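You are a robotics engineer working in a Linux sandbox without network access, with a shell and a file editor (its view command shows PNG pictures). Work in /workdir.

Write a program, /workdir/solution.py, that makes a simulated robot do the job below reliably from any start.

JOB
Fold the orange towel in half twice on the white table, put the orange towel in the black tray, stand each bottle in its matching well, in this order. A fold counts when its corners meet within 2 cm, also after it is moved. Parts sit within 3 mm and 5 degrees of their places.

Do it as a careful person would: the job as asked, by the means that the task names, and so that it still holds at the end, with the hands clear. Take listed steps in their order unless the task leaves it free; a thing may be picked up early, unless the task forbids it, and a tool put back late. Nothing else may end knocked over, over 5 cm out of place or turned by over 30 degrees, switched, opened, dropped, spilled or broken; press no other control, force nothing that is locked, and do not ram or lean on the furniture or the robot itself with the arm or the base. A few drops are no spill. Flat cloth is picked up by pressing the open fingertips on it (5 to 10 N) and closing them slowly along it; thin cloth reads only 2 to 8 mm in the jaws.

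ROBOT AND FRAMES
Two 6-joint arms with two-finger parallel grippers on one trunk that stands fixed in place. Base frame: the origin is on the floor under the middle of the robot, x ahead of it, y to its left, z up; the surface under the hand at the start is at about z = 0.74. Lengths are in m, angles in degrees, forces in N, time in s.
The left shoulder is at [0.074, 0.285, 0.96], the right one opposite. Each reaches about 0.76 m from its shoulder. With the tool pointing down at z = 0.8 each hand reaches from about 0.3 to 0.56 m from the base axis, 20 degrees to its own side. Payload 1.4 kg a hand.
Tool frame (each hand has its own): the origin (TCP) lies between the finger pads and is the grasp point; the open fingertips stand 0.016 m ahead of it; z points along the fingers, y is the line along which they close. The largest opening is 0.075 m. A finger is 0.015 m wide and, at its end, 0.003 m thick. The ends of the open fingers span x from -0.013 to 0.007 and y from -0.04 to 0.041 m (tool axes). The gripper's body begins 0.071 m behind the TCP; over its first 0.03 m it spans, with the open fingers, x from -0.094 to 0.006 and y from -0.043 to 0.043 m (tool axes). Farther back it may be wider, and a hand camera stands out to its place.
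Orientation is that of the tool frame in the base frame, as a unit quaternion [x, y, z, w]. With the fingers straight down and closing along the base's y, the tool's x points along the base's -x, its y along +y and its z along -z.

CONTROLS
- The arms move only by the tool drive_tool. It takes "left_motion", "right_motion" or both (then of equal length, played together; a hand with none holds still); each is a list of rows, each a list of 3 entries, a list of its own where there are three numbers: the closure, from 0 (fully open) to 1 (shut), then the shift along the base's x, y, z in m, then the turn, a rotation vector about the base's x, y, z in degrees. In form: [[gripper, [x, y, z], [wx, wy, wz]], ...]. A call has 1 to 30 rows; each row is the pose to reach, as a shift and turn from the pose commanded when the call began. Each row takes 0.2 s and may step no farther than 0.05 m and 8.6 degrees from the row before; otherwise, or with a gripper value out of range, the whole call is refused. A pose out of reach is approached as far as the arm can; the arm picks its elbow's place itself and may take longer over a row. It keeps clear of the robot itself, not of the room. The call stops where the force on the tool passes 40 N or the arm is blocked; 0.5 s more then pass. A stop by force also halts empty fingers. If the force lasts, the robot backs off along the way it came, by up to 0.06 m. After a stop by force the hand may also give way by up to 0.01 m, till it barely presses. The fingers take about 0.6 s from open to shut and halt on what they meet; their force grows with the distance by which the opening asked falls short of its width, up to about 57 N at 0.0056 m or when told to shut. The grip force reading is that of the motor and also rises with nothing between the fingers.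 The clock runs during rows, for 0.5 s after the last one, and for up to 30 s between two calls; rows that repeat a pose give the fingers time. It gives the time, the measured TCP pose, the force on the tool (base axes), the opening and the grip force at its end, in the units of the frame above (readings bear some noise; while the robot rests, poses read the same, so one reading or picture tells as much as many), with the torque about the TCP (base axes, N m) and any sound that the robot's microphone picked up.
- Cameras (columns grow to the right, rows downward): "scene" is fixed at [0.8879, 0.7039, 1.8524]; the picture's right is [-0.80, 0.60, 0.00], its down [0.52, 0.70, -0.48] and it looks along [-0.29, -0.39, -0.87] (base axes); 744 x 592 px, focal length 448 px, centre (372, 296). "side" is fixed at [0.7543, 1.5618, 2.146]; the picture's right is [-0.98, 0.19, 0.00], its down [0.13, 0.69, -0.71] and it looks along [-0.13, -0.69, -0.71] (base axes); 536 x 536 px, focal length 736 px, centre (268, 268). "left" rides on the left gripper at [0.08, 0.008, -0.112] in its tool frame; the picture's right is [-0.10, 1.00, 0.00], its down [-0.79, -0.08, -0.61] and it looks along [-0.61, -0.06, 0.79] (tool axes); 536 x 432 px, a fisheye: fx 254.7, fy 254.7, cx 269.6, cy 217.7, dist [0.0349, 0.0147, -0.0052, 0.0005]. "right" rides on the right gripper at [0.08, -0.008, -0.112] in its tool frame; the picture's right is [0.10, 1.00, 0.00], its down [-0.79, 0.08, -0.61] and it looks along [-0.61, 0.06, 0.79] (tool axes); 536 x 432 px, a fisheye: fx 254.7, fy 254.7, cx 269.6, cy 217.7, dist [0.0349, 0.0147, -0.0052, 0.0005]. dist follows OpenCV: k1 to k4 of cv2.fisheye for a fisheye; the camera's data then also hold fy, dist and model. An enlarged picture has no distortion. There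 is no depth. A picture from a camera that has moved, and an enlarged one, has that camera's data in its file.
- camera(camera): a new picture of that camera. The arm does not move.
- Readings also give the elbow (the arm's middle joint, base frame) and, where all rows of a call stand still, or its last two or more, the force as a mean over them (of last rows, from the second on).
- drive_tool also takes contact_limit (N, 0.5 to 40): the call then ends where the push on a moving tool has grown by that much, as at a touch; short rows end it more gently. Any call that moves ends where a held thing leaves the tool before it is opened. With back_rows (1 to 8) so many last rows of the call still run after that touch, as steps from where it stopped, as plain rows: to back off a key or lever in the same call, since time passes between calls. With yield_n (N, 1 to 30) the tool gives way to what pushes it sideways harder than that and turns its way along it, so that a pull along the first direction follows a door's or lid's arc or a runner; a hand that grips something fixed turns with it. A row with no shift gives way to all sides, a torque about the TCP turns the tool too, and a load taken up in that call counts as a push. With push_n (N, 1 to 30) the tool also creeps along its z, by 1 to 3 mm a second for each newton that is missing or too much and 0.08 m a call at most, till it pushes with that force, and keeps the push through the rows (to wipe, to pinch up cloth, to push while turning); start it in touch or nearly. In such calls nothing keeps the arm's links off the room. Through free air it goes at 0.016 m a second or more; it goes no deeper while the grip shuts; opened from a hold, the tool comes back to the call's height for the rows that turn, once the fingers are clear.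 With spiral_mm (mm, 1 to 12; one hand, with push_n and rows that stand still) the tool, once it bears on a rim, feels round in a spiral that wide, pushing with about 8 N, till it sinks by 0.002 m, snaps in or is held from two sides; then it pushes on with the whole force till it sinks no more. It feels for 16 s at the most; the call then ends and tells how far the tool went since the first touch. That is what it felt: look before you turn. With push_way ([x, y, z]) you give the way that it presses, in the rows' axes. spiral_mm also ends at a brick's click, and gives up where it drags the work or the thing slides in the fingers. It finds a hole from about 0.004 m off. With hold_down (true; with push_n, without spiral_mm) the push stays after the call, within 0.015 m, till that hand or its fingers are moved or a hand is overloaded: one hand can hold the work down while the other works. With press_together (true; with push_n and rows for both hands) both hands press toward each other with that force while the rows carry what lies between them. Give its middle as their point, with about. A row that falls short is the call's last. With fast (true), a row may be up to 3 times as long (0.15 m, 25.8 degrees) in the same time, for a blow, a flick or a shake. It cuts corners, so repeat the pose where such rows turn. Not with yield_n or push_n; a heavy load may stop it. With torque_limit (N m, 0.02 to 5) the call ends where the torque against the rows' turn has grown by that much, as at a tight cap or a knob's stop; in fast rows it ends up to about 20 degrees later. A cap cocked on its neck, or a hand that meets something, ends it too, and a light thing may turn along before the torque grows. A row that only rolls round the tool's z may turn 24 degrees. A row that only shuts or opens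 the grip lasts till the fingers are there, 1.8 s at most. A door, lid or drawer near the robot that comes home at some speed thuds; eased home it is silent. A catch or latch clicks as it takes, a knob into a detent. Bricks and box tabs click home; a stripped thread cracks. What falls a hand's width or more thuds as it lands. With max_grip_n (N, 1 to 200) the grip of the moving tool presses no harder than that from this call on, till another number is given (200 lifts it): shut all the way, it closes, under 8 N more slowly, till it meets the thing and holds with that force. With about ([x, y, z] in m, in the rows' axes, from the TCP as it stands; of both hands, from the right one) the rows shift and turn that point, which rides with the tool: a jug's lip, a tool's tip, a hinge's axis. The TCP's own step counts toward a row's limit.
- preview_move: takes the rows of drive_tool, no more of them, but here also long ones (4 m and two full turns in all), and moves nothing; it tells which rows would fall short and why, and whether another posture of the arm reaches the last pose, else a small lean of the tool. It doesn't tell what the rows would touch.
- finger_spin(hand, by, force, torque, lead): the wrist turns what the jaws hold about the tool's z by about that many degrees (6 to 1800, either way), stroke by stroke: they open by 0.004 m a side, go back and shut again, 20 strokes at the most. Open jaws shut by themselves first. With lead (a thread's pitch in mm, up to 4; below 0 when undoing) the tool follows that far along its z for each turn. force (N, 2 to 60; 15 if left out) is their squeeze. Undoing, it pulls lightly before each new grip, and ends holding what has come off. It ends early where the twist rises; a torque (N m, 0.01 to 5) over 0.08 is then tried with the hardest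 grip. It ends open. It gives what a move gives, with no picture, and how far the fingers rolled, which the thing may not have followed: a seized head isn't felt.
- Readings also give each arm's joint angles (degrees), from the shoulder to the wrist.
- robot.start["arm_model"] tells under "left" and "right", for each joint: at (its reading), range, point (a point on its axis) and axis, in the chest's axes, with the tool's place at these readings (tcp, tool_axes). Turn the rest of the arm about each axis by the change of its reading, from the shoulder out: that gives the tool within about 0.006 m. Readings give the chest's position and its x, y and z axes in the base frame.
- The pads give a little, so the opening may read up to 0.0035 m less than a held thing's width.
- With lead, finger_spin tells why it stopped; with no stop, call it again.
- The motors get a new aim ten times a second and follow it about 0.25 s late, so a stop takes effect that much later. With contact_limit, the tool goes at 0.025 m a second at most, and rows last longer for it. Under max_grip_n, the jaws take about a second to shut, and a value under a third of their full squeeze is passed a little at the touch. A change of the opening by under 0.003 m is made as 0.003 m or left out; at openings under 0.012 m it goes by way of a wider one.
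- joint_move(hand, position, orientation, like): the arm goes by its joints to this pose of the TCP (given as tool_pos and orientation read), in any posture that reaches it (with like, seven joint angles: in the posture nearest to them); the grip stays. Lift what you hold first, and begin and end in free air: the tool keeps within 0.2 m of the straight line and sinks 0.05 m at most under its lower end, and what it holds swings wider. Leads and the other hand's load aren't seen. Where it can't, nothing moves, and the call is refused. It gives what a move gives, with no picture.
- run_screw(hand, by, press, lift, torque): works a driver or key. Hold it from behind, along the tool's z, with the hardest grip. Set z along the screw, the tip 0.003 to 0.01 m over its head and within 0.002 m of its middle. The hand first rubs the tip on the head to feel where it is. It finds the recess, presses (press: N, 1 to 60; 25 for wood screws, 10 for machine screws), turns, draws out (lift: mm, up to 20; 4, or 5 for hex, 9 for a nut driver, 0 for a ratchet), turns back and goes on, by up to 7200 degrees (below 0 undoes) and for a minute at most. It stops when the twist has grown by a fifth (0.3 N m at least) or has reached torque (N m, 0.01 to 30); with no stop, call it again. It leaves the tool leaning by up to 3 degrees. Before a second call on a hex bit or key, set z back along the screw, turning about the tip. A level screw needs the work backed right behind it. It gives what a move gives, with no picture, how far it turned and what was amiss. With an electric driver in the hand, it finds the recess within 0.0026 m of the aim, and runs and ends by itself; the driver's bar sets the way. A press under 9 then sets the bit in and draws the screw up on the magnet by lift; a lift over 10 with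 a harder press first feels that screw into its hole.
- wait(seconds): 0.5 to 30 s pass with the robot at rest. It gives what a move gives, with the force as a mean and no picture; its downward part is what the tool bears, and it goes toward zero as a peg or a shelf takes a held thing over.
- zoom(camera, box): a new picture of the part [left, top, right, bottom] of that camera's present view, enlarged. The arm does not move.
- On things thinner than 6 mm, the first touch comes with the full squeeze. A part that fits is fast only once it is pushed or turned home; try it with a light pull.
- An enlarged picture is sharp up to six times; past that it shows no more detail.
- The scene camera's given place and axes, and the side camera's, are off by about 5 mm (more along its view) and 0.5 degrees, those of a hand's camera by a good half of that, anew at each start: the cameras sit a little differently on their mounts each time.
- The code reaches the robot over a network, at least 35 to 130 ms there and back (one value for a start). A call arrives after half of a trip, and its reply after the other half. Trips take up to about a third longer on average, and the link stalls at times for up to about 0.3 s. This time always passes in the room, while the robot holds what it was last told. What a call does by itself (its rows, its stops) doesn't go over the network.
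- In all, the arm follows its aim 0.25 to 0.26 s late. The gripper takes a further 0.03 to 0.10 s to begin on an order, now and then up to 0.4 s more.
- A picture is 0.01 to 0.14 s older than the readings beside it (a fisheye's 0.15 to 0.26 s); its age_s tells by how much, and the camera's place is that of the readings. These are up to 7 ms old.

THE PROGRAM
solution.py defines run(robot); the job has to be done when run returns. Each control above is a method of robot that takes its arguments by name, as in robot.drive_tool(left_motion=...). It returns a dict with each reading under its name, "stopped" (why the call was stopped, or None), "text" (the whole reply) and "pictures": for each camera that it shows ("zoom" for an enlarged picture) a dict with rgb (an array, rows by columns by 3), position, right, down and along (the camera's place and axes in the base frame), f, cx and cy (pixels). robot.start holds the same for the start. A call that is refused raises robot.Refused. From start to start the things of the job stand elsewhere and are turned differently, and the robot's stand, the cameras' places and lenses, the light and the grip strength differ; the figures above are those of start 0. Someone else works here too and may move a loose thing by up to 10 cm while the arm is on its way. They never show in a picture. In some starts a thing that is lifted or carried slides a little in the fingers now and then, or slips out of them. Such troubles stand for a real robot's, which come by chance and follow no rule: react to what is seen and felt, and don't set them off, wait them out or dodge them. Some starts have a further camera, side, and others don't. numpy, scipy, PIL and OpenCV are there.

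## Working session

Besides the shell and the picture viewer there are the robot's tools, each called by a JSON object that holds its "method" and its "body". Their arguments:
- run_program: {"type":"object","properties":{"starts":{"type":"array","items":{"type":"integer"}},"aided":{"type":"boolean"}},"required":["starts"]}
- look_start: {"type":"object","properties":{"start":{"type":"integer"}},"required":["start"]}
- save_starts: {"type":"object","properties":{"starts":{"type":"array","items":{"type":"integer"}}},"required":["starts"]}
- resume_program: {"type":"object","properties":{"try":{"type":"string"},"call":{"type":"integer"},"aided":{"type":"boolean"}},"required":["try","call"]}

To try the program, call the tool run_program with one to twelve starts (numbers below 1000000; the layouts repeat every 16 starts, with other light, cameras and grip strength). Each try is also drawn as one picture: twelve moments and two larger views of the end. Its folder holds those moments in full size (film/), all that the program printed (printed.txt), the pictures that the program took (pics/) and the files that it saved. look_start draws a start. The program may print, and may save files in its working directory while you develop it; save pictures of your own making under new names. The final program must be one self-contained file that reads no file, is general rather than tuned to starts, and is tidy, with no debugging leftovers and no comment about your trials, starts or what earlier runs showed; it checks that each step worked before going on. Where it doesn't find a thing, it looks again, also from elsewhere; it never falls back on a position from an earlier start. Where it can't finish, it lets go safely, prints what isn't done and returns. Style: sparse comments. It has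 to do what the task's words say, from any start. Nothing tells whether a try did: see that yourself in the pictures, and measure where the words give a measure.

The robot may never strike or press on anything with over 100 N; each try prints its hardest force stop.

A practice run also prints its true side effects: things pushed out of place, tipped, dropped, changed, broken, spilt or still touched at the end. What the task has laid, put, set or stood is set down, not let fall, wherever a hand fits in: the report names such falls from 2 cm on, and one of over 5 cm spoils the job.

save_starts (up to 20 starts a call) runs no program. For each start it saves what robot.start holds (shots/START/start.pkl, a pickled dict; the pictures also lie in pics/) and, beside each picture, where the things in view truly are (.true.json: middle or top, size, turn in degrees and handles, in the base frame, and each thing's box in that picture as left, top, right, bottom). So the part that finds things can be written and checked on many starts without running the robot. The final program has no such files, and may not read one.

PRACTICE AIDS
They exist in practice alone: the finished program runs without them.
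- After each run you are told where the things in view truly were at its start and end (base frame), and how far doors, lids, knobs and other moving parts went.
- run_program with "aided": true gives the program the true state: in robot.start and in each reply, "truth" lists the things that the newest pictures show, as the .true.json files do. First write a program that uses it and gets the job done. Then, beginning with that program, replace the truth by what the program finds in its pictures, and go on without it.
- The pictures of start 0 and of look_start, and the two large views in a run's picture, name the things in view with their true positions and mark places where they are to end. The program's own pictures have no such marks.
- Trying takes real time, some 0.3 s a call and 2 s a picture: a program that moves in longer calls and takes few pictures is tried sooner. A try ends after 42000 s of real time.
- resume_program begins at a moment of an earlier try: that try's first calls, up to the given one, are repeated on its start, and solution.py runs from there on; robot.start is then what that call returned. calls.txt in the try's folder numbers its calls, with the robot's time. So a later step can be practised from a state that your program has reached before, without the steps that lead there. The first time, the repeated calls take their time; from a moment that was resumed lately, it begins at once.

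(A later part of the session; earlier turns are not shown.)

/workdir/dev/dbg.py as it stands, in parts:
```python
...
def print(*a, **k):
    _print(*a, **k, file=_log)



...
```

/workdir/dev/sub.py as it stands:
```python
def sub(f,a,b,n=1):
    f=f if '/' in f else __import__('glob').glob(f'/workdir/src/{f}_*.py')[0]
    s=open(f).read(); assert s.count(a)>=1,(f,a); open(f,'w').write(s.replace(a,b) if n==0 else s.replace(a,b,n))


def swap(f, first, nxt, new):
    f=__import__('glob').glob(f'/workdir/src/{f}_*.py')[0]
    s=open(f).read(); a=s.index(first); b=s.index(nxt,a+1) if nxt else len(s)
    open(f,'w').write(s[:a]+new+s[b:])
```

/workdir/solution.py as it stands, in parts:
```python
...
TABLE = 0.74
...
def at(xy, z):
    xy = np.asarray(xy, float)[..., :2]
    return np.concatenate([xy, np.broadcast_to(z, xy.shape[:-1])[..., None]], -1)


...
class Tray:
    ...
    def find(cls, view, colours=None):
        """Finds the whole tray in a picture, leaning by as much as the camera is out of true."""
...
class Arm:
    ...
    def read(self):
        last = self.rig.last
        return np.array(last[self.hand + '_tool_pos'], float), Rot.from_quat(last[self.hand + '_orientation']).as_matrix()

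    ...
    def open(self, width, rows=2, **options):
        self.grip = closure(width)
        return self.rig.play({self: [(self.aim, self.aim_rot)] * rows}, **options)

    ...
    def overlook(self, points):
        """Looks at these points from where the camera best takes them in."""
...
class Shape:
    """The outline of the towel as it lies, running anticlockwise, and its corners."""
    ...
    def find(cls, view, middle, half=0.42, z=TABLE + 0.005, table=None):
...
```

{"method": "run_program", "body": {"starts": [384,385,387,388,389,390,391,392,393,396,397,399]}}

```text
start 384: the program crashed; ended at 57 s after 39 calls; force stops 0; side effects: none; picture: runs/185_start384/film.png
truly, at the start (base frame, m): orange towel middle [0.423, 0.229, 0.76], its own corners [[0.398, 0.278, 0.743], [0.293, 0.218, 0.743], [0.557, 0.095, 0.746], [0.434, 0.325, 0.747]], 35% lying open; white table top [0.55, 0.065, 0.74], turned -90.0 degrees; black tray top [0.37, -0.158, 0.744], turned -90.0 degrees; glaze bottle middle [0.266, -0.332, 0.795], turned 4.0 degrees; polish bottle middle [0.383, -0.345, 0.795], turned -53.0 degrees; sealant bottle middle [0.661, -0.224, 0.79], turned -32.0 degrees; compound bottle middle [0.274, -0.435, 0.79], turned 103.0 degrees; wax bottle middle [0.682, -0.352, 0.785], turned -171.0 degrees; black tray middle [0.37, -0.125, 0.755], turned -90.0 degrees; timing belt middle [0.43, -0.785, 0.751], turned 0.0 degrees
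truly, at the end (base frame, m): orange towel middle [0.423, 0.229, 0.76], its own corners [[0.398, 0.278, 0.743], [0.293, 0.218, 0.743], [0.557, 0.095, 0.746], [0.434, 0.325, 0.747]], 35% lying open; white table top [0.55, 0.065, 0.74], turned -90.0 degrees; black tray top [0.37, -0.158, 0.744], turned -90.0 degrees; glaze bottle middle [0.266, -0.332, 0.795], turned 4.0 degrees; polish bottle middle [0.383, -0.345, 0.795], turned -53.0 degrees; sealant bottle middle [0.661, -0.224, 0.79], turned -32.0 degrees; compound bottle middle [0.274, -0.435, 0.79], turned 103.0 degrees; wax bottle middle [0.682, -0.352, 0.785], turned -171.0 degrees; black tray middle [0.37, -0.125, 0.755], turned -90.0 degrees
Traceback (most recent call last):
  File "solution.py", line 2000, in run
    if towel.work():
       ~~~~~~~~~~^^
  File "solution.py", line 1548, in work
    step()
    ~~~~^^
  File "solution.py", line 1420, in fold_across
    shape = self.spread()
  File "solution.py", line 1394, in spread
    shape = self.survey(0.21 if pulled or self.hoists else 0.15)
  File "solution.py", line 1265, in survey
    or shape.area < 0.065 and dist(view.pos[:2], shape.middle) > 0.16):
                                   ^^^^
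NameError: name 'view' is not defined. Did you mean: 'View'?

start 385: the program crashed; ended at 61 s after 39 calls; force stops 0; side effects: none; picture: runs/185_start385/film.png
truly, at the start (base frame, m): orange towel middle [0.506, 0.284, 0.761], its own corners [[0.497, 0.341, 0.743], [0.38, 0.297, 0.743], [0.609, 0.182, 0.745], [0.541, 0.387, 0.744]], 31% lying open; white table top [0.6, 0.065, 0.74], turned -90.0 degrees; black tray top [0.42, -0.158, 0.744], turned -90.0 degrees; glaze bottle middle [0.331, -0.355, 0.795], turned 174.0 degrees; polish bottle middle [0.449, -0.423, 0.795], turned 26.0 degrees; sealant bottle middle [0.375, -0.418, 0.79], turned -113.0 degrees; compound bottle middle [0.449, -0.331, 0.79], turned 153.0 degrees; wax bottle middle [0.698, -0.322, 0.785], turned 121.0 degrees; black tray middle [0.42, -0.125, 0.755], turned -90.0 degrees; timing belt middle [0.48, -0.785, 0.751], turned 0.0 degrees; brown kit box lid flap middle [0.435, -0.891, 0.741], turned to 0.0 degrees (shut 90.0, open 0.0)
truly, at the end (base frame, m): orange towel middle [0.506, 0.284, 0.761], its own corners [[0.497, 0.341, 0.743], [0.38, 0.297, 0.743], [0.609, 0.182, 0.745], [0.541, 0.387, 0.744]], 31% lying open; white table top [0.6, 0.065, 0.74], turned -90.0 degrees; black tray top [0.42, -0.158, 0.744], turned -90.0 degrees; glaze bottle middle [0.331, -0.355, 0.795], turned 174.0 degrees; polish bottle middle [0.449, -0.423, 0.795], turned 26.0 degrees; sealant bottle middle [0.375, -0.418, 0.79], turned -113.0 degrees; compound bottle middle [0.449, -0.331, 0.79], turned 153.0 degrees; wax bottle middle [0.698, -0.322, 0.785], turned 121.0 degrees; black tray middle [0.42, -0.125, 0.755], turned -90.0 degrees
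truly, parts that move: brown kit box lid flap turns from 90 (shut) to 0 (open) degrees: 0 at the start, 0 to 0 on the way, 0 at the end
Traceback (most recent call last):
  File "solution.py", line 2000, in run
    if towel.work():
       ~~~~~~~~~~^^
  File "solution.py", line 1548, in work
    step()
    ~~~~^^
  File "solution.py", line 1420, in fold_across
    shape = self.spread()
  File "solution.py", line 1394, in spread
    shape = self.survey(0.21 if pulled or self.hoists else 0.15)
  File "solution.py", line 1265, in survey
    or shape.area < 0.065 and dist(view.pos[:2], shape.middle) > 0.16):
                                   ^^^^
NameError: name 'view' is not defined. Did you mean: 'View'?

start 387: the program crashed; ended at 57 s after 39 calls; force stops 0; side effects: none; picture: runs/185_start387/film.png
truly, at the start (base frame, m): orange towel middle [0.486, 0.254, 0.76], its own corners [[0.396, 0.308, 0.743], [0.38, 0.19, 0.743], [0.67, 0.215, 0.745], [0.472, 0.356, 0.745]], 33% lying open; white table top [0.6, 0.065, 0.74], turned -90.0 degrees; black tray top [0.42, -0.158, 0.744], turned -90.0 degrees; glaze bottle middle [0.506, -0.456, 0.795], turned -60.0 degrees; polish bottle middle [0.4, -0.483, 0.795], turned 138.0 degrees; sealant bottle middle [0.682, -0.286, 0.79], turned 160.0 degrees; compound bottle middle [0.368, -0.352, 0.79], turned 158.0 degrees; wax bottle middle [0.59, -0.333, 0.785], turned 37.0 degrees; black tray middle [0.42, -0.125, 0.755], turned -90.0 degrees
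truly, at the end (base frame, m): orange towel middle [0.486, 0.254, 0.76], its own corners [[0.396, 0.308, 0.743], [0.38, 0.19, 0.743], [0.67, 0.215, 0.745], [0.472, 0.356, 0.745]], 33% lying open; white table top [0.6, 0.065, 0.74], turned -90.0 degrees; black tray top [0.42, -0.158, 0.744], turned -90.0 degrees; glaze bottle middle [0.506, -0.456, 0.795], turned -60.0 degrees; polish bottle middle [0.4, -0.483, 0.795], turned 138.0 degrees; sealant bottle middle [0.682, -0.286, 0.79], turned 160.0 degrees; compound bottle middle [0.368, -0.352, 0.79], turned 158.0 degrees; wax bottle middle [0.59, -0.333, 0.785], turned 37.0 degrees; black tray middle [0.42, -0.125, 0.755], turned -90.0 degrees
Traceback (most recent call last):
  File "solution.py", line 2000, in run
    if towel.work():
       ~~~~~~~~~~^^
  File "solution.py", line 1548, in work
    step()
    ~~~~^^
  File "solution.py", line 1420, in fold_across
    shape = self.spread()
  File "solution.py", line 1394, in spread
    shape = self.survey(0.21 if pulled or self.hoists else 0.15)
  File "solution.py", line 1265, in survey
    or shape.area < 0.065 and dist(view.pos[:2], shape.middle) > 0.16):
                                   ^^^^
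NameError: name 'view' is not defined. Did you mean: 'View'?

start 388: the program crashed; ended at 56 s after 39 calls; force stops 0; side effects: none; picture: runs/185_start388/film.png
truly, at the start (base frame, m): orange towel middle [0.543, 0.241, 0.76], its own corners [[0.516, 0.29, 0.743], [0.416, 0.228, 0.743], [0.679, 0.142, 0.745], [0.58, 0.362, 0.744]], 34% lying open; white table top [0.65, 0.015, 0.74], turned -90.0 degrees; black tray top [0.47, -0.208, 0.744], turned -90.0 degrees; glaze bottle middle [0.37, -0.38, 0.795], turned -150.0 degrees; polish bottle middle [0.534, -0.501, 0.795], turned -34.0 degrees; sealant bottle middle [0.709, -0.353, 0.79], turned -66.0 degrees; compound bottle middle [0.383, -0.514, 0.79], turned -171.0 degrees; wax bottle middle [0.491, -0.424, 0.785], turned 53.0 degrees; black tray middle [0.47, -0.175, 0.755], turned -90.0 degrees
truly, at the end (base frame, m): orange towel middle [0.543, 0.241, 0.76], its own corners [[0.516, 0.29, 0.743], [0.416, 0.228, 0.743], [0.679, 0.142, 0.745], [0.58, 0.362, 0.744]], 34% lying open; white table top [0.65, 0.015, 0.74], turned -90.0 degrees; black tray top [0.47, -0.208, 0.744], turned -90.0 degrees; glaze bottle middle [0.37, -0.38, 0.795], turned -150.0 degrees; polish bottle middle [0.534, -0.501, 0.795], turned -34.0 degrees; sealant bottle middle [0.709, -0.353, 0.79], turned -66.0 degrees; compound bottle middle [0.383, -0.514, 0.79], turned -171.0 degrees; wax bottle middle [0.491, -0.424, 0.785], turned 53.0 degrees; black tray middle [0.47, -0.175, 0.755], turned -90.0 degrees
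Traceback (most recent call last):
  File "solution.py", line 2000, in run
    if towel.work():
       ~~~~~~~~~~^^
  File "solution.py", line 1548, in work
    step()
    ~~~~^^
  File "solution.py", line 1420, in fold_across
    shape = self.spread()
  File "solution.py", line 1394, in spread
    shape = self.survey(0.21 if pulled or self.hoists else 0.15)
  File "solution.py", line 1265, in survey
    or shape.area < 0.065 and dist(view.pos[:2], shape.middle) > 0.16):
                                   ^^^^
NameError: name 'view' is not defined. Did you mean: 'View'?

start 389: the program crashed; ended at 270 s after 167 calls; force stops 0; side effects: none; picture: runs/185_start389/film.png
truly, at the start (base frame, m): orange towel middle [0.368, 0.237, 0.761], its own corners [[0.336, 0.307, 0.743], [0.251, 0.215, 0.743], [0.524, 0.147, 0.746], [0.394, 0.35, 0.746]], 30% lying open; white table top [0.5, 0.015, 0.74], turned -90.0 degrees; black tray top [0.32, -0.208, 0.744], turned -90.0 degrees; glaze bottle middle [0.296, -0.411, 0.795], turned -22.0 degrees; polish bottle middle [0.202, -0.495, 0.795], turned -43.0 degrees; sealant bottle middle [0.614, -0.326, 0.79], turned 104.0 degrees; compound bottle middle [0.535, -0.356, 0.79], turned 24.0 degrees; wax bottle middle [0.464, -0.414, 0.785], turned -93.0 degrees; black tray middle [0.32, -0.175, 0.755], turned -90.0 degrees
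truly, at the end (base frame, m): orange towel middle [0.539, 0.121, 0.746], its own corners [[0.383, 0.218, 0.754], [0.718, 0.204, 0.756], [0.712, 0.201, 0.743], [0.369, 0.215, 0.743]], 50% lying open; white table top [0.5, 0.015, 0.74], turned -90.0 degrees; black tray top [0.32, -0.208, 0.744], turned -90.0 degrees; glaze bottle middle [0.296, -0.411, 0.795], turned -22.0 degrees; polish bottle middle [0.202, -0.495, 0.795], turned -43.0 degrees; sealant bottle middle [0.614, -0.326, 0.79], turned 104.0 degrees; compound bottle middle [0.535, -0.356, 0.79], turned 24.0 degrees; wax bottle middle [0.464, -0.414, 0.785], turned -93.0 degrees; black tray middle [0.32, -0.175, 0.755], turned -90.0 degrees
Traceback (most recent call last):
  File "solution.py", line 2000, in run
    if towel.work():
       ~~~~~~~~~~^^
  File "solution.py", line 1548, in work
    step()
    ~~~~^^
  File "solution.py", line 1460, in fold_along
    shape, box = self.measure()
                 ~~~~~~~~~~~~^^
  File "solution.py", line 1430, in measure
    shape = self.survey(SIDE / self.folds / 3 + 0.05)
  File "solution.py", line 1265, in survey
    or shape.area < 0.065 and dist(view.pos[:2], shape.middle) > 0.16):
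                                   ^^^^
NameError: name 'view' is not defined. Did you mean: 'View'?

start 390: the program crashed; ended at 57 s after 39 calls; force stops 0; side effects: none; picture: runs/185_start390/film.png
truly, at the start (base frame, m): orange towel middle [0.469, 0.289, 0.76], its own corners [[0.447, 0.352, 0.743], [0.341, 0.279, 0.743], [0.599, 0.153, 0.746], [0.488, 0.399, 0.746]], 35% lying open; white table top [0.6, 0.065, 0.74], turned -90.0 degrees; black tray top [0.42, -0.158, 0.744], turned -90.0 degrees; glaze bottle middle [0.252, -0.382, 0.795], turned -143.0 degrees; polish bottle middle [0.349, -0.343, 0.795], turned -166.0 degrees; sealant bottle middle [0.665, -0.273, 0.79], turned 138.0 degrees; compound bottle middle [0.419, -0.407, 0.79], turned -111.0 degrees; wax bottle middle [0.562, -0.37, 0.785], turned 127.0 degrees; black tray middle [0.42, -0.125, 0.755], turned -90.0 degrees; timing belt middle [0.48, -0.785, 0.751], turned 0.0 degrees
truly, at the end (base frame, m): orange towel middle [0.469, 0.289, 0.76], its own corners [[0.447, 0.352, 0.743], [0.341, 0.279, 0.743], [0.599, 0.153, 0.746], [0.488, 0.399, 0.746]], 35% lying open; white table top [0.6, 0.065, 0.74], turned -90.0 degrees; black tray top [0.42, -0.158, 0.744], turned -90.0 degrees; glaze bottle middle [0.252, -0.382, 0.795], turned -143.0 degrees; polish bottle middle [0.349, -0.343, 0.795], turned -166.0 degrees; sealant bottle middle [0.665, -0.273, 0.79], turned 138.0 degrees; compound bottle middle [0.419, -0.407, 0.79], turned -111.0 degrees; wax bottle middle [0.562, -0.37, 0.785], turned 127.0 degrees; black tray middle [0.42, -0.125, 0.755], turned -90.0 degrees
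Traceback (most recent call last):
  File "solution.py", line 2000, in run
    if towel.work():
       ~~~~~~~~~~^^
  File "solution.py", line 1548, in work
    step()
    ~~~~^^
  File "solution.py", line 1420, in fold_across
    shape = self.spread()
  File "solution.py", line 1394, in spread
    shape = self.survey(0.21 if pulled or self.hoists else 0.15)
  File "solution.py", line 1265, in survey
    or shape.area < 0.065 and dist(view.pos[:2], shape.middle) > 0.16):
                                   ^^^^
NameError: name 'view' is not defined. Did you mean: 'View'?

start 391: the program crashed; ended at 77 s after 52 calls; force stops 0; side effects: none; picture: runs/185_start391/film.png
truly, at the start (base frame, m): orange towel middle [0.398, 0.407, 0.759], its own corners [[0.324, 0.462, 0.743], [0.294, 0.348, 0.743], [0.573, 0.357, 0.745], [0.408, 0.523, 0.743]], 31% lying open; white table top [0.55, 0.115, 0.74], turned -90.0 degrees; black tray top [0.37, -0.108, 0.744], turned -90.0 degrees; glaze bottle middle [0.327, -0.305, 0.795], turned 20.0 degrees; polish bottle middle [0.395, -0.37, 0.795], turned 10.0 degrees; sealant bottle middle [0.257, -0.414, 0.79], turned 83.0 degrees; compound bottle middle [0.481, -0.403, 0.79], turned 16.0 degrees; wax bottle middle [0.638, -0.307, 0.785], turned 86.0 degrees; black tray middle [0.37, -0.075, 0.755], turned -90.0 degrees; timing belt middle [0.43, -0.735, 0.751], turned 0.0 degrees; brown kit box lid flap middle [0.385, -0.841, 0.741], turned to 0.0 degrees (shut 90.0, open 0.0)
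truly, at the end (base frame, m): orange towel middle [0.398, 0.407, 0.759], its own corners [[0.324, 0.462, 0.743], [0.294, 0.348, 0.743], [0.573, 0.357, 0.745], [0.408, 0.523, 0.743]], 31% lying open; white table top [0.55, 0.115, 0.74], turned -90.0 degrees; black tray top [0.37, -0.108, 0.744], turned -90.0 degrees; glaze bottle middle [0.327, -0.305, 0.795], turned 20.0 degrees; polish bottle middle [0.395, -0.37, 0.795], turned 10.0 degrees; sealant bottle middle [0.257, -0.414, 0.79], turned 83.0 degrees; compound bottle middle [0.481, -0.403, 0.79], turned 16.0 degrees; wax bottle middle [0.638, -0.307, 0.785], turned 86.0 degrees; timing belt middle [0.43, -0.735, 0.751], turned 0.0 degrees; black tray middle [0.37, -0.075, 0.755], turned -90.0 degrees
truly, parts that move: brown kit box lid flap turns from 90 (shut) to 0 (open) degrees: 0 at the start, 0 to 0 on the way, 0 at the end
Traceback (most recent call last):
  File "solution.py", line 2000, in run
    if towel.work():
       ~~~~~~~~~~^^
  File "solution.py", line 1548, in work
    step()
    ~~~~^^
  File "solution.py", line 1420, in fold_across
    shape = self.spread()
  File "solution.py", line 1394, in spread
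    shape = self.survey(0.21 if pulled or self.hoists else 0.15)
  File "solution.py", line 1265, in survey
    or shape.area < 0.065 and dist(view.pos[:2], shape.middle) > 0.16):
                                   ^^^^
NameError: name 'view' is not defined. Did you mean: 'View'?

start 392: the program crashed; ended at 54 s after 39 calls; force stops 0; side effects: none; picture: runs/185_start392/film.png
truly, at the start (base frame, m): orange towel middle [0.514, 0.331, 0.757], its own corners [[0.42, 0.381, 0.743], [0.425, 0.267, 0.743], [0.696, 0.282, 0.746], [0.507, 0.446, 0.744]], 37% lying open; white table top [0.6, 0.165, 0.74], turned -90.0 degrees; black tray top [0.42, -0.058, 0.744], turned -90.0 degrees; glaze bottle middle [0.317, -0.303, 0.795], turned -42.0 degrees; polish bottle middle [0.559, -0.305, 0.795], turned 73.0 degrees; sealant bottle middle [0.497, -0.231, 0.79], turned 166.0 degrees; compound bottle middle [0.666, -0.306, 0.79], turned -68.0 degrees; wax bottle middle [0.35, -0.231, 0.785], turned 157.0 degrees; black tray middle [0.42, -0.025, 0.755], turned -90.0 degrees; timing belt middle [0.48, -0.685, 0.751], turned 0.0 degrees
truly, at the end (base frame, m): orange towel middle [0.514, 0.331, 0.757], its own corners [[0.42, 0.381, 0.743], [0.425, 0.267, 0.743], [0.696, 0.282, 0.746], [0.507, 0.446, 0.744]], 37% lying open; white table top [0.6, 0.165, 0.74], turned -90.0 degrees; black tray top [0.42, -0.058, 0.744], turned -90.0 degrees; glaze bottle middle [0.317, -0.303, 0.795], turned -42.0 degrees; polish bottle middle [0.559, -0.305, 0.795], turned 73.0 degrees; sealant bottle middle [0.497, -0.231, 0.79], turned 166.0 degrees; compound bottle middle [0.666, -0.306, 0.79], turned -68.0 degrees; wax bottle middle [0.35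, -0.231, 0.785], turned 157.0 degrees; timing belt middle [0.48, -0.685, 0.751], turned 0.0 degrees
Traceback (most recent call last):
  File "solution.py", line 2000, in run
    if towel.work():
       ~~~~~~~~~~^^
  File "solution.py", line 1548, in work
    step()
    ~~~~^^
  File "solution.py", line 1420, in fold_across
    shape = self.spread()
  File "solution.py", line 1394, in spread
    shape = self.survey(0.21 if pulled or self.hoists else 0.15)
  File "solution.py", line 1265, in survey
    or shape.area < 0.065 and dist(view.pos[:2], shape.middle) > 0.16):
                                   ^^^^
NameError: name 'view' is not defined. Did you mean: 'View'?

start 393: the program crashed; ended at 58 s after 39 calls; force stops 0; side effects: none; picture: runs/185_start393/film.png
truly, at the start (base frame, m): orange towel middle [0.547, 0.208, 0.759], its own corners [[0.536, 0.275, 0.744], [0.444, 0.196, 0.743], [0.683, 0.078, 0.745], [0.569, 0.313, 0.745]], 33% lying open; white table top [0.65, 0.015, 0.74], turned -90.0 degrees; black tray top [0.47, -0.208, 0.744], turned -90.0 degrees; glaze bottle middle [0.366, -0.401, 0.795], turned -32.0 degrees; polish bottle middle [0.578, -0.475, 0.795], turned -21.0 degrees; sealant bottle middle [0.5, -0.46, 0.79], turned -180.0 degrees; compound bottle middle [0.461, -0.383, 0.79], turned -35.0 degrees; wax bottle middle [0.689, -0.463, 0.785], turned 178.0 degrees; black tray middle [0.47, -0.175, 0.755], turned -90.0 degrees; timing belt middle [0.53, -0.835, 0.751], turned 0.0 degrees
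truly, at the end (base frame, m): orange towel middle [0.547, 0.208, 0.759], its own corners [[0.536, 0.275, 0.744], [0.444, 0.196, 0.743], [0.683, 0.078, 0.745], [0.569, 0.313, 0.745]], 33% lying open; white table top [0.65, 0.015, 0.74], turned -90.0 degrees; black tray top [0.47, -0.208, 0.744], turned -90.0 degrees; glaze bottle middle [0.366, -0.401, 0.795], turned -32.0 degrees; polish bottle middle [0.578, -0.475, 0.795], turned -21.0 degrees; sealant bottle middle [0.5, -0.46, 0.79], turned -180.0 degrees; compound bottle middle [0.461, -0.383, 0.79], turned -35.0 degrees; wax bottle middle [0.689, -0.463, 0.785], turned 178.0 degrees; black tray middle [0.47, -0.175, 0.755], turned -90.0 degrees
Traceback (most recent call last):
  File "solution.py", line 2000, in run
    if towel.work():
       ~~~~~~~~~~^^
  File "solution.py", line 1548, in work
    step()
    ~~~~^^
  File "solution.py", line 1420, in fold_across
    shape = self.spread()
  File "solution.py", line 1394, in spread
    shape = self.survey(0.21 if pulled or self.hoists else 0.15)
  File "solution.py", line 1265, in survey
    or shape.area < 0.065 and dist(view.pos[:2], shape.middle) > 0.16):
                                   ^^^^
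NameError: name 'view' is not defined. Did you mean: 'View'?

start 396: the program crashed; ended at 57 s after 39 calls; force stops 0; side effects: none; picture: runs/185_start396/film.png
truly, at the start (base frame, m): orange towel middle [0.568, 0.34, 0.758], its own corners [[0.517, 0.393, 0.743], [0.452, 0.284, 0.743], [0.734, 0.286, 0.746], [0.581, 0.444, 0.743]], 36% lying open; white table top [0.65, 0.115, 0.74], turned -90.0 degrees; black tray top [0.47, -0.108, 0.744], turned -90.0 degrees; glaze bottle middle [0.397, -0.325, 0.795], turned 175.0 degrees; polish bottle middle [0.549, -0.28, 0.795], turned -102.0 degrees; sealant bottle middle [0.729, -0.203, 0.79], turned 67.0 degrees; compound bottle middle [0.321, -0.295, 0.79], turned -160.0 degrees; wax bottle middle [0.527, -0.355, 0.785], turned 179.0 degrees; black tray middle [0.47, -0.075, 0.755], turned -90.0 degrees
truly, at the end (base frame, m): orange towel middle [0.568, 0.34, 0.758], its own corners [[0.517, 0.393, 0.743], [0.452, 0.284, 0.743], [0.734, 0.286, 0.746], [0.581, 0.444, 0.743]], 36% lying open; white table top [0.65, 0.115, 0.74], turned -90.0 degrees; black tray top [0.47, -0.108, 0.744], turned -90.0 degrees; glaze bottle middle [0.397, -0.325, 0.795], turned 175.0 degrees; polish bottle middle [0.549, -0.28, 0.795], turned -102.0 degrees; sealant bottle middle [0.729, -0.203, 0.79], turned 67.0 degrees; compound bottle middle [0.321, -0.295, 0.79], turned -160.0 degrees; wax bottle middle [0.527, -0.355, 0.785], turned 179.0 degrees
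Traceback (most recent call last):
  File "solution.py", line 2000, in run
    if towel.work():
       ~~~~~~~~~~^^
  File "solution.py", line 1548, in work
    step()
    ~~~~^^
  File "solution.py", line 1420, in fold_across
    shape = self.spread()
  File "solution.py", line 1394, in spread
    shape = self.survey(0.21 if pulled or self.hoists else 0.15)
  File "solution.py", line 1265, in survey
    or shape.area < 0.065 and dist(view.pos[:2], shape.middle) > 0.16):
                                   ^^^^
NameError: name 'view' is not defined. Did you mean: 'View'?

start 397: the program crashed; ended at 55 s after 39 calls; force stops 0; side effects: none; picture: runs/185_start397/film.png
truly, at the start (base frame, m): orange towel middle [0.463, 0.168, 0.761], its own corners [[0.446, 0.237, 0.743], [0.363, 0.152, 0.743], [0.596, 0.103, 0.743], [0.467, 0.261, 0.757]], 29% lying open; white table top [0.65, 0.015, 0.74], turned -90.0 degrees; black tray top [0.47, -0.208, 0.744], turned -90.0 degrees; glaze bottle middle [0.339, -0.383, 0.795], turned 102.0 degrees; polish bottle middle [0.507, -0.378, 0.795], turned -86.0 degrees; sealant bottle middle [0.317, -0.462, 0.79], turned 25.0 degrees; compound bottle middle [0.4, -0.479, 0.79], turned -57.0 degrees; wax bottle middle [0.639, -0.391, 0.785], turned -43.0 degrees; black tray middle [0.47, -0.175, 0.755], turned -90.0 degrees
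truly, at the end (base frame, m): orange towel middle [0.463, 0.168, 0.761], its own corners [[0.446, 0.237, 0.743], [0.363, 0.152, 0.743], [0.596, 0.103, 0.743], [0.467, 0.261, 0.757]], 29% lying open; white table top [0.65, 0.015, 0.74], turned -90.0 degrees; black tray top [0.47, -0.208, 0.744], turned -90.0 degrees; glaze bottle middle [0.339, -0.383, 0.795], turned 102.0 degrees; polish bottle middle [0.507, -0.378, 0.795], turned -86.0 degrees; sealant bottle middle [0.317, -0.462, 0.79], turned 25.0 degrees; compound bottle middle [0.4, -0.479, 0.79], turned -57.0 degrees; wax bottle middle [0.639, -0.391, 0.785], turned -43.0 degrees; black tray middle [0.47, -0.175, 0.755], turned -90.0 degrees
Traceback (most recent call last):
  File "solution.py", line 2000, in run
    if towel.work():
       ~~~~~~~~~~^^
  File "solution.py", line 1548, in work
    step()
    ~~~~^^
  File "solution.py", line 1420, in fold_across
    shape = self.spread()
  File "solution.py", line 1394, in spread
    shape = self.survey(0.21 if pulled or self.hoists else 0.15)
  File "solution.py", line 1265, in survey
    or shape.area < 0.065 and dist(view.pos[:2], shape.middle) > 0.16):
                                   ^^^^
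NameError: name 'view' is not defined. Did you mean: 'View'?

start 399: the program crashed; ended at 58 s after 39 calls; force stops 0; side effects: none; picture: runs/185_start399/film.png
truly, at the start (base frame, m): orange towel middle [0.442, 0.337, 0.759], its own corners [[0.431, 0.39, 0.743], [0.325, 0.319, 0.743], [0.594, 0.226, 0.747], [0.461, 0.445, 0.745]], 34% lying open; white table top [0.55, 0.115, 0.74], turned -90.0 degrees; black tray top [0.37, -0.108, 0.744], turned -90.0 degrees; glaze bottle middle [0.284, -0.402, 0.795], turned 40.0 degrees; polish bottle middle [0.578, -0.117, 0.795], turned 149.0 degrees; sealant bottle middle [0.736, -0.26, 0.79], turned 174.0 degrees; compound bottle middle [0.405, -0.394, 0.79], turned 57.0 degrees; wax bottle middle [0.394, -0.316, 0.785], turned 118.0 degrees; black tray middle [0.37, -0.075, 0.755], turned -90.0 degrees
truly, at the end (base frame, m): orange towel middle [0.442, 0.337, 0.759], its own corners [[0.431, 0.39, 0.743], [0.325, 0.319, 0.743], [0.594, 0.226, 0.747], [0.461, 0.445, 0.745]], 34% lying open; white table top [0.55, 0.115, 0.74], turned -90.0 degrees; black tray top [0.37, -0.108, 0.744], turned -90.0 degrees; glaze bottle middle [0.284, -0.402, 0.795], turned 40.0 degrees; polish bottle middle [0.578, -0.117, 0.795], turned 149.0 degrees; sealant bottle middle [0.736, -0.26, 0.79], turned 174.0 degrees; compound bottle middle [0.405, -0.394, 0.79], turned 57.0 degrees; wax bottle middle [0.394, -0.316, 0.785], turned 118.0 degrees; timing belt middle [0.43, -0.735, 0.751], turned 0.0 degrees; black tray middle [0.37, -0.075, 0.755], turned -90.0 degrees
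Traceback (most recent call last):
  File "solution.py", line 2000, in run
    if towel.work():
       ~~~~~~~~~~^^
  File "solution.py", line 1548, in work
    step()
    ~~~~^^
  File "solution.py", line 1420, in fold_across
    shape = self.spread()
  File "solution.py", line 1394, in spread
    shape = self.survey(0.21 if pulled or self.hoists else 0.15)
  File "solution.py", line 1265, in survey
    or shape.area < 0.065 and dist(view.pos[:2], shape.middle) > 0.16):
                                   ^^^^
NameError: name 'view' is not defined. Did you mean: 'View'?
```

```bash
cd /workdir; cat dev/mk.sh; grep -n "def survey" -A32 src/f_towel.py; wc -l src/* solution.py
```

```text
#!/bin/bash
# mk.sh [stage] : dev build (with dev/s_STAGE.py as entry) ; mk.sh final : the program without logging
cd /workdir
if [ "$1" = final ]; then
  cat src/[a-h]_*.py | grep -v '^ *LOG(' > solution.py
else
  cat src/[a-h]_*.py dev/dbg2.py > solution.py
  [ -n "$1" ] && cat dev/s_$1.py >> solution.py
fi
python3 -m py_compile solution.py && rm -rf __pycache__ && wc -l solution.py
235:    def survey(self, half=0.2):
236-        """Looks at the towel from above; again if it was seen only in part or at a slant, or not at all."""
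237-        shape, points = None, self.middle + box_rim(np.array([half, half]), 3)
238-        for shift in ([0, 0], [0.15, 0], [0, 0.2], [0, -0.25], [0.2, 0.2]):
239-            first = shape is None
240-            seen = Shape.find(self.rig.left.overlook(at(points, TABLE)), points.mean(0), table=self.table)
241-            shape = seen if first or seen and seen.hidden.mean() < shape.hidden.mean() + 0.02 else shape
242-            if shape is None:
243-                points = self.low + SIDE / 2 + shift + box_rim(np.array([0.2, 0.2]), 3)
244-            elif first and shape.area > 0.75 * SIDE ** 2 and any(c.clean < 0.3 and shape.masked(c.tip) for c in shape.quad.values()):
245-                points = np.concatenate([tip + box_rim(np.array([0.02, 0.02]), 1) for tip in shape.oblong()[0]])
246-            elif first and (shape.hidden.mean() > 0.15 or shape.hidden[shape.rim[:, 0] < shape.middle[0]].any()
247-                            or shape.area < 0.065 and dist(view.pos[:2], shape.middle) > 0.16):
248-                points = (shape.rim + unit(shape.rim - shape.middle) * (0.06 * shape.hidden[:, None] + 0.01))[::15]
249-            else:
250-                break
251-        if shape is None:
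252-            raise Setback('the towel is not to be seen')
253-        self.middle = shape.middle
254-        LOG('shape', shape)
255-        return shape
256-
257-    def ready(self, shape):
258-        """Whether the hands can take the near corners, and the towel lies flat or, where pulls do not help, can be shaken out."""
259-        right, left, base = shape.quad['NR'], shape.quad['NL'], self.rig.right.kin.base
260-        spread = shape.flat or self.stubborn and shape.whole(right, left)
261-        return (spread and abs(heading(left.tip - right.tip) - 90) < 22 and right.tip[1] > self.low[1] - 0.042
262-                and min(right.tip[0], left.tip[0]) > max(self.brink, 0.275)
263-                and dist(right.tip, base) < 0.572 and HeldEdge(self.rig, self.tray, right, left, 1).reachable)
264-
265-    def tip_rot(self, corner):
266-        """How the left hand takes the towel at a point of its rim; None where it can't, as beside the tray or over the table's edge."""
267-        if corner.tip[0] > max(self.brink - 0.005, 0.22) and self.tray.gap(corner.tip - 0.02 * corner.out) > 0.03:
    95 src/a_geometry.py
   130 src/b_view.py
   245 src/c_things.py
   306 src/d_arm.py
   267 src/e_cloth.py
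   560 src/f_towel.py
   411 src/g_bottles.py
    58 src/h_run.py
  2009 solution.py
  4081 total
```

```bash
cd /workdir; python3 - <<'E'
exec(open('dev/sub.py').read())
sub('f', """            first = shape is None
            seen = Shape.find(self.rig.left.overlook(at(points, TABLE)), points.mean(0), table=self.table)
""", """            view, first = self.rig.left.overlook(at(points, TABLE)), shape is None
            seen = Shape.find(view, points.mean(0), table=self.table)
""")
E
cat > dev/undef.py <<'E'
import symtable, sys, builtins, ast
src=open(sys.argv[1]).read()
top=symtable.symtable(src,'s','exec')
glob={s.get_name() for s in top.get_symbols() if s.is_assigned() or s.is_imported() or s.is_namespace()}
bad=[]
def walk(t,path):
    for s in t.get_symbols():
        if s.is_referenced() and s.is_global() and s.get_name() not in glob and not hasattr(builtins,s.get_name()):
            bad.append((path,s.get_name()))
    for c in t.get_children(): walk(c,path+'.'+c.get_name())
walk(top,'')
for b in bad: print('UNDEFINED',b)
tree=ast.parse(src)
# attributes used but never defined anywhere (rough)
defined={n.name for n in ast.walk(tree) if isinstance(n,(ast.FunctionDef,ast.ClassDef))}|{n.attr for n in ast.walk(tree) if isinstance(n,ast.Attribute) and isinstance(n.ctx,ast.Store)}
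for c in ast.walk(tree):
    if isinstance(c,ast.ClassDef):
        for n in c.body:
            for m in ast.walk(n):
                if isinstance(m,ast.Name) and isinstance(m.ctx,ast.Store) and not isinstance(n,ast.FunctionDef): defined.add(m.id)
for n in ast.walk(tree):
    if isinstance(n,ast.Attribute) and isinstance(n.ctx,ast.Load) and isinstance(n.value,ast.Name) and n.value.id=='self' and n.attr not in defined:
        print('ATTR?',n.lineno,n.attr)
sys.exit(1 if bad else 0)
E
python3 dev/undef.py solution.py; sed -i 's/^python3 -m py_compile solution.py/python3 dev\/undef.py solution.py \&\& python3 -m py_compile solution.py/' dev/mk.sh; bash dev/mk.sh final && cp solution.py dev/final_185.py && rm -rf dev/src_185 && cp -r src dev/src_185; diff -r dev/src_182 src
```

```text
UNDEFINED ('.TowelJob.survey', 'view')
2009 solution.py
diff -r dev/src_182/b_view.py src/b_view.py
73c73
<             vivid = vivid - 0.12 * ramp(light, 0.8, 1.05)
---
>             vivid = vivid - 0.12 * ramp(light, 0.8, 1.05) + 0.22 * ramp(light, 0.36, 0.2)
diff -r dev/src_182/e_cloth.py src/e_cloth.py
3c3
< LAYER, SLIGHT = 0.006, 0.02
---
> LAYER, SLIGHT = 0.006, 0.0185
diff -r dev/src_182/f_towel.py src/f_towel.py
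4,7c4,7
< HOLDS_BY_LAYERS = {1: (Hold(0.024, 0.022, 4, 0.068, 0, -20, ONE_LAYER, 0.039, (0.003, -0.016)),
<                        Hold(0.024, 0.022, 4, 0.068, 0, -20, ONE_LAYER, 0.039, (-0.002, -0.011))),
<                    2: (Hold(0.02, 0.018, 22, 0.075, 0, 28, ROLLED, 0.0, (0.003, 0.001)),
<                        Hold(0.03, 0.027, 12, 0.072, -180, 28, TWO_LAYERS, 0.05, (0.0215, 0.008)))}
---
> HOLDS_BY_LAYERS = {1: (Hold(0.024, 0.022, 4, 0.068, 0, -20, ONE_LAYER, 0.039, (0.003, -0.0135)),
>                        Hold(0.024, 0.022, 4, 0.068, 0, -20, ONE_LAYER, 0.039, (-0.0035, -0.009))),
>                    2: (Hold(0.02, 0.018, 22, 0.075, 0, 28, ROLLED, 0.0, (0.003, 0.002)),
>                        Hold(0.03, 0.027, 12, 0.072, -180, 28, TWO_LAYERS, 0.05, (0.023, 0.0085)))}
43c43
<         left, tips = self.rig.left, []
---
>         (right, left), tips = self.corners, []
45a46,48
>             if arm is left and self.layers == 2:
>                 away = leaning(self.across, max(0, 37 - self.tilt[right]))
>                 right.follow([right.eased(right.aim + right.aim_rot @ TIPS, away @ right.aim_rot)])
54c57
<             self.allow(PLEATED * self.pleated - [0.35 * wrinkled, 0.0001 * (self.tilt[self.rig.right] - 20)])
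---
>             self.allow(PLEATED * self.pleated - [0.35 * wrinkled, 0.0001 * (self.tilt[right] - 20)])
227c230
<         self.low = np.array([max(self.brink + 0.04, 0.31), tray.middle[1] + TRAY_HALF[1] + 0.05])
---
>         self.low = np.array([max(self.brink + 0.04, 0.325), tray.middle[1] + TRAY_HALF[1] + 0.05])
237c240,241
<             shape = Shape.find(view, points.mean(0), table=self.table) or shape
---
>             seen = Shape.find(view, points.mean(0), table=self.table)
>             shape = seen if first or seen and seen.hidden.mean() < shape.hidden.mean() + 0.02 else shape
456c460
<                     edge.allow(np.clip(self.aside - ASIDE, -0.007, 0.007) * np.array([-0.25, 0.6]))
---
>                     edge.allow(np.clip(self.aside - ASIDE, -0.007, 0.007) * np.array([-0.2, 0.6]))
```

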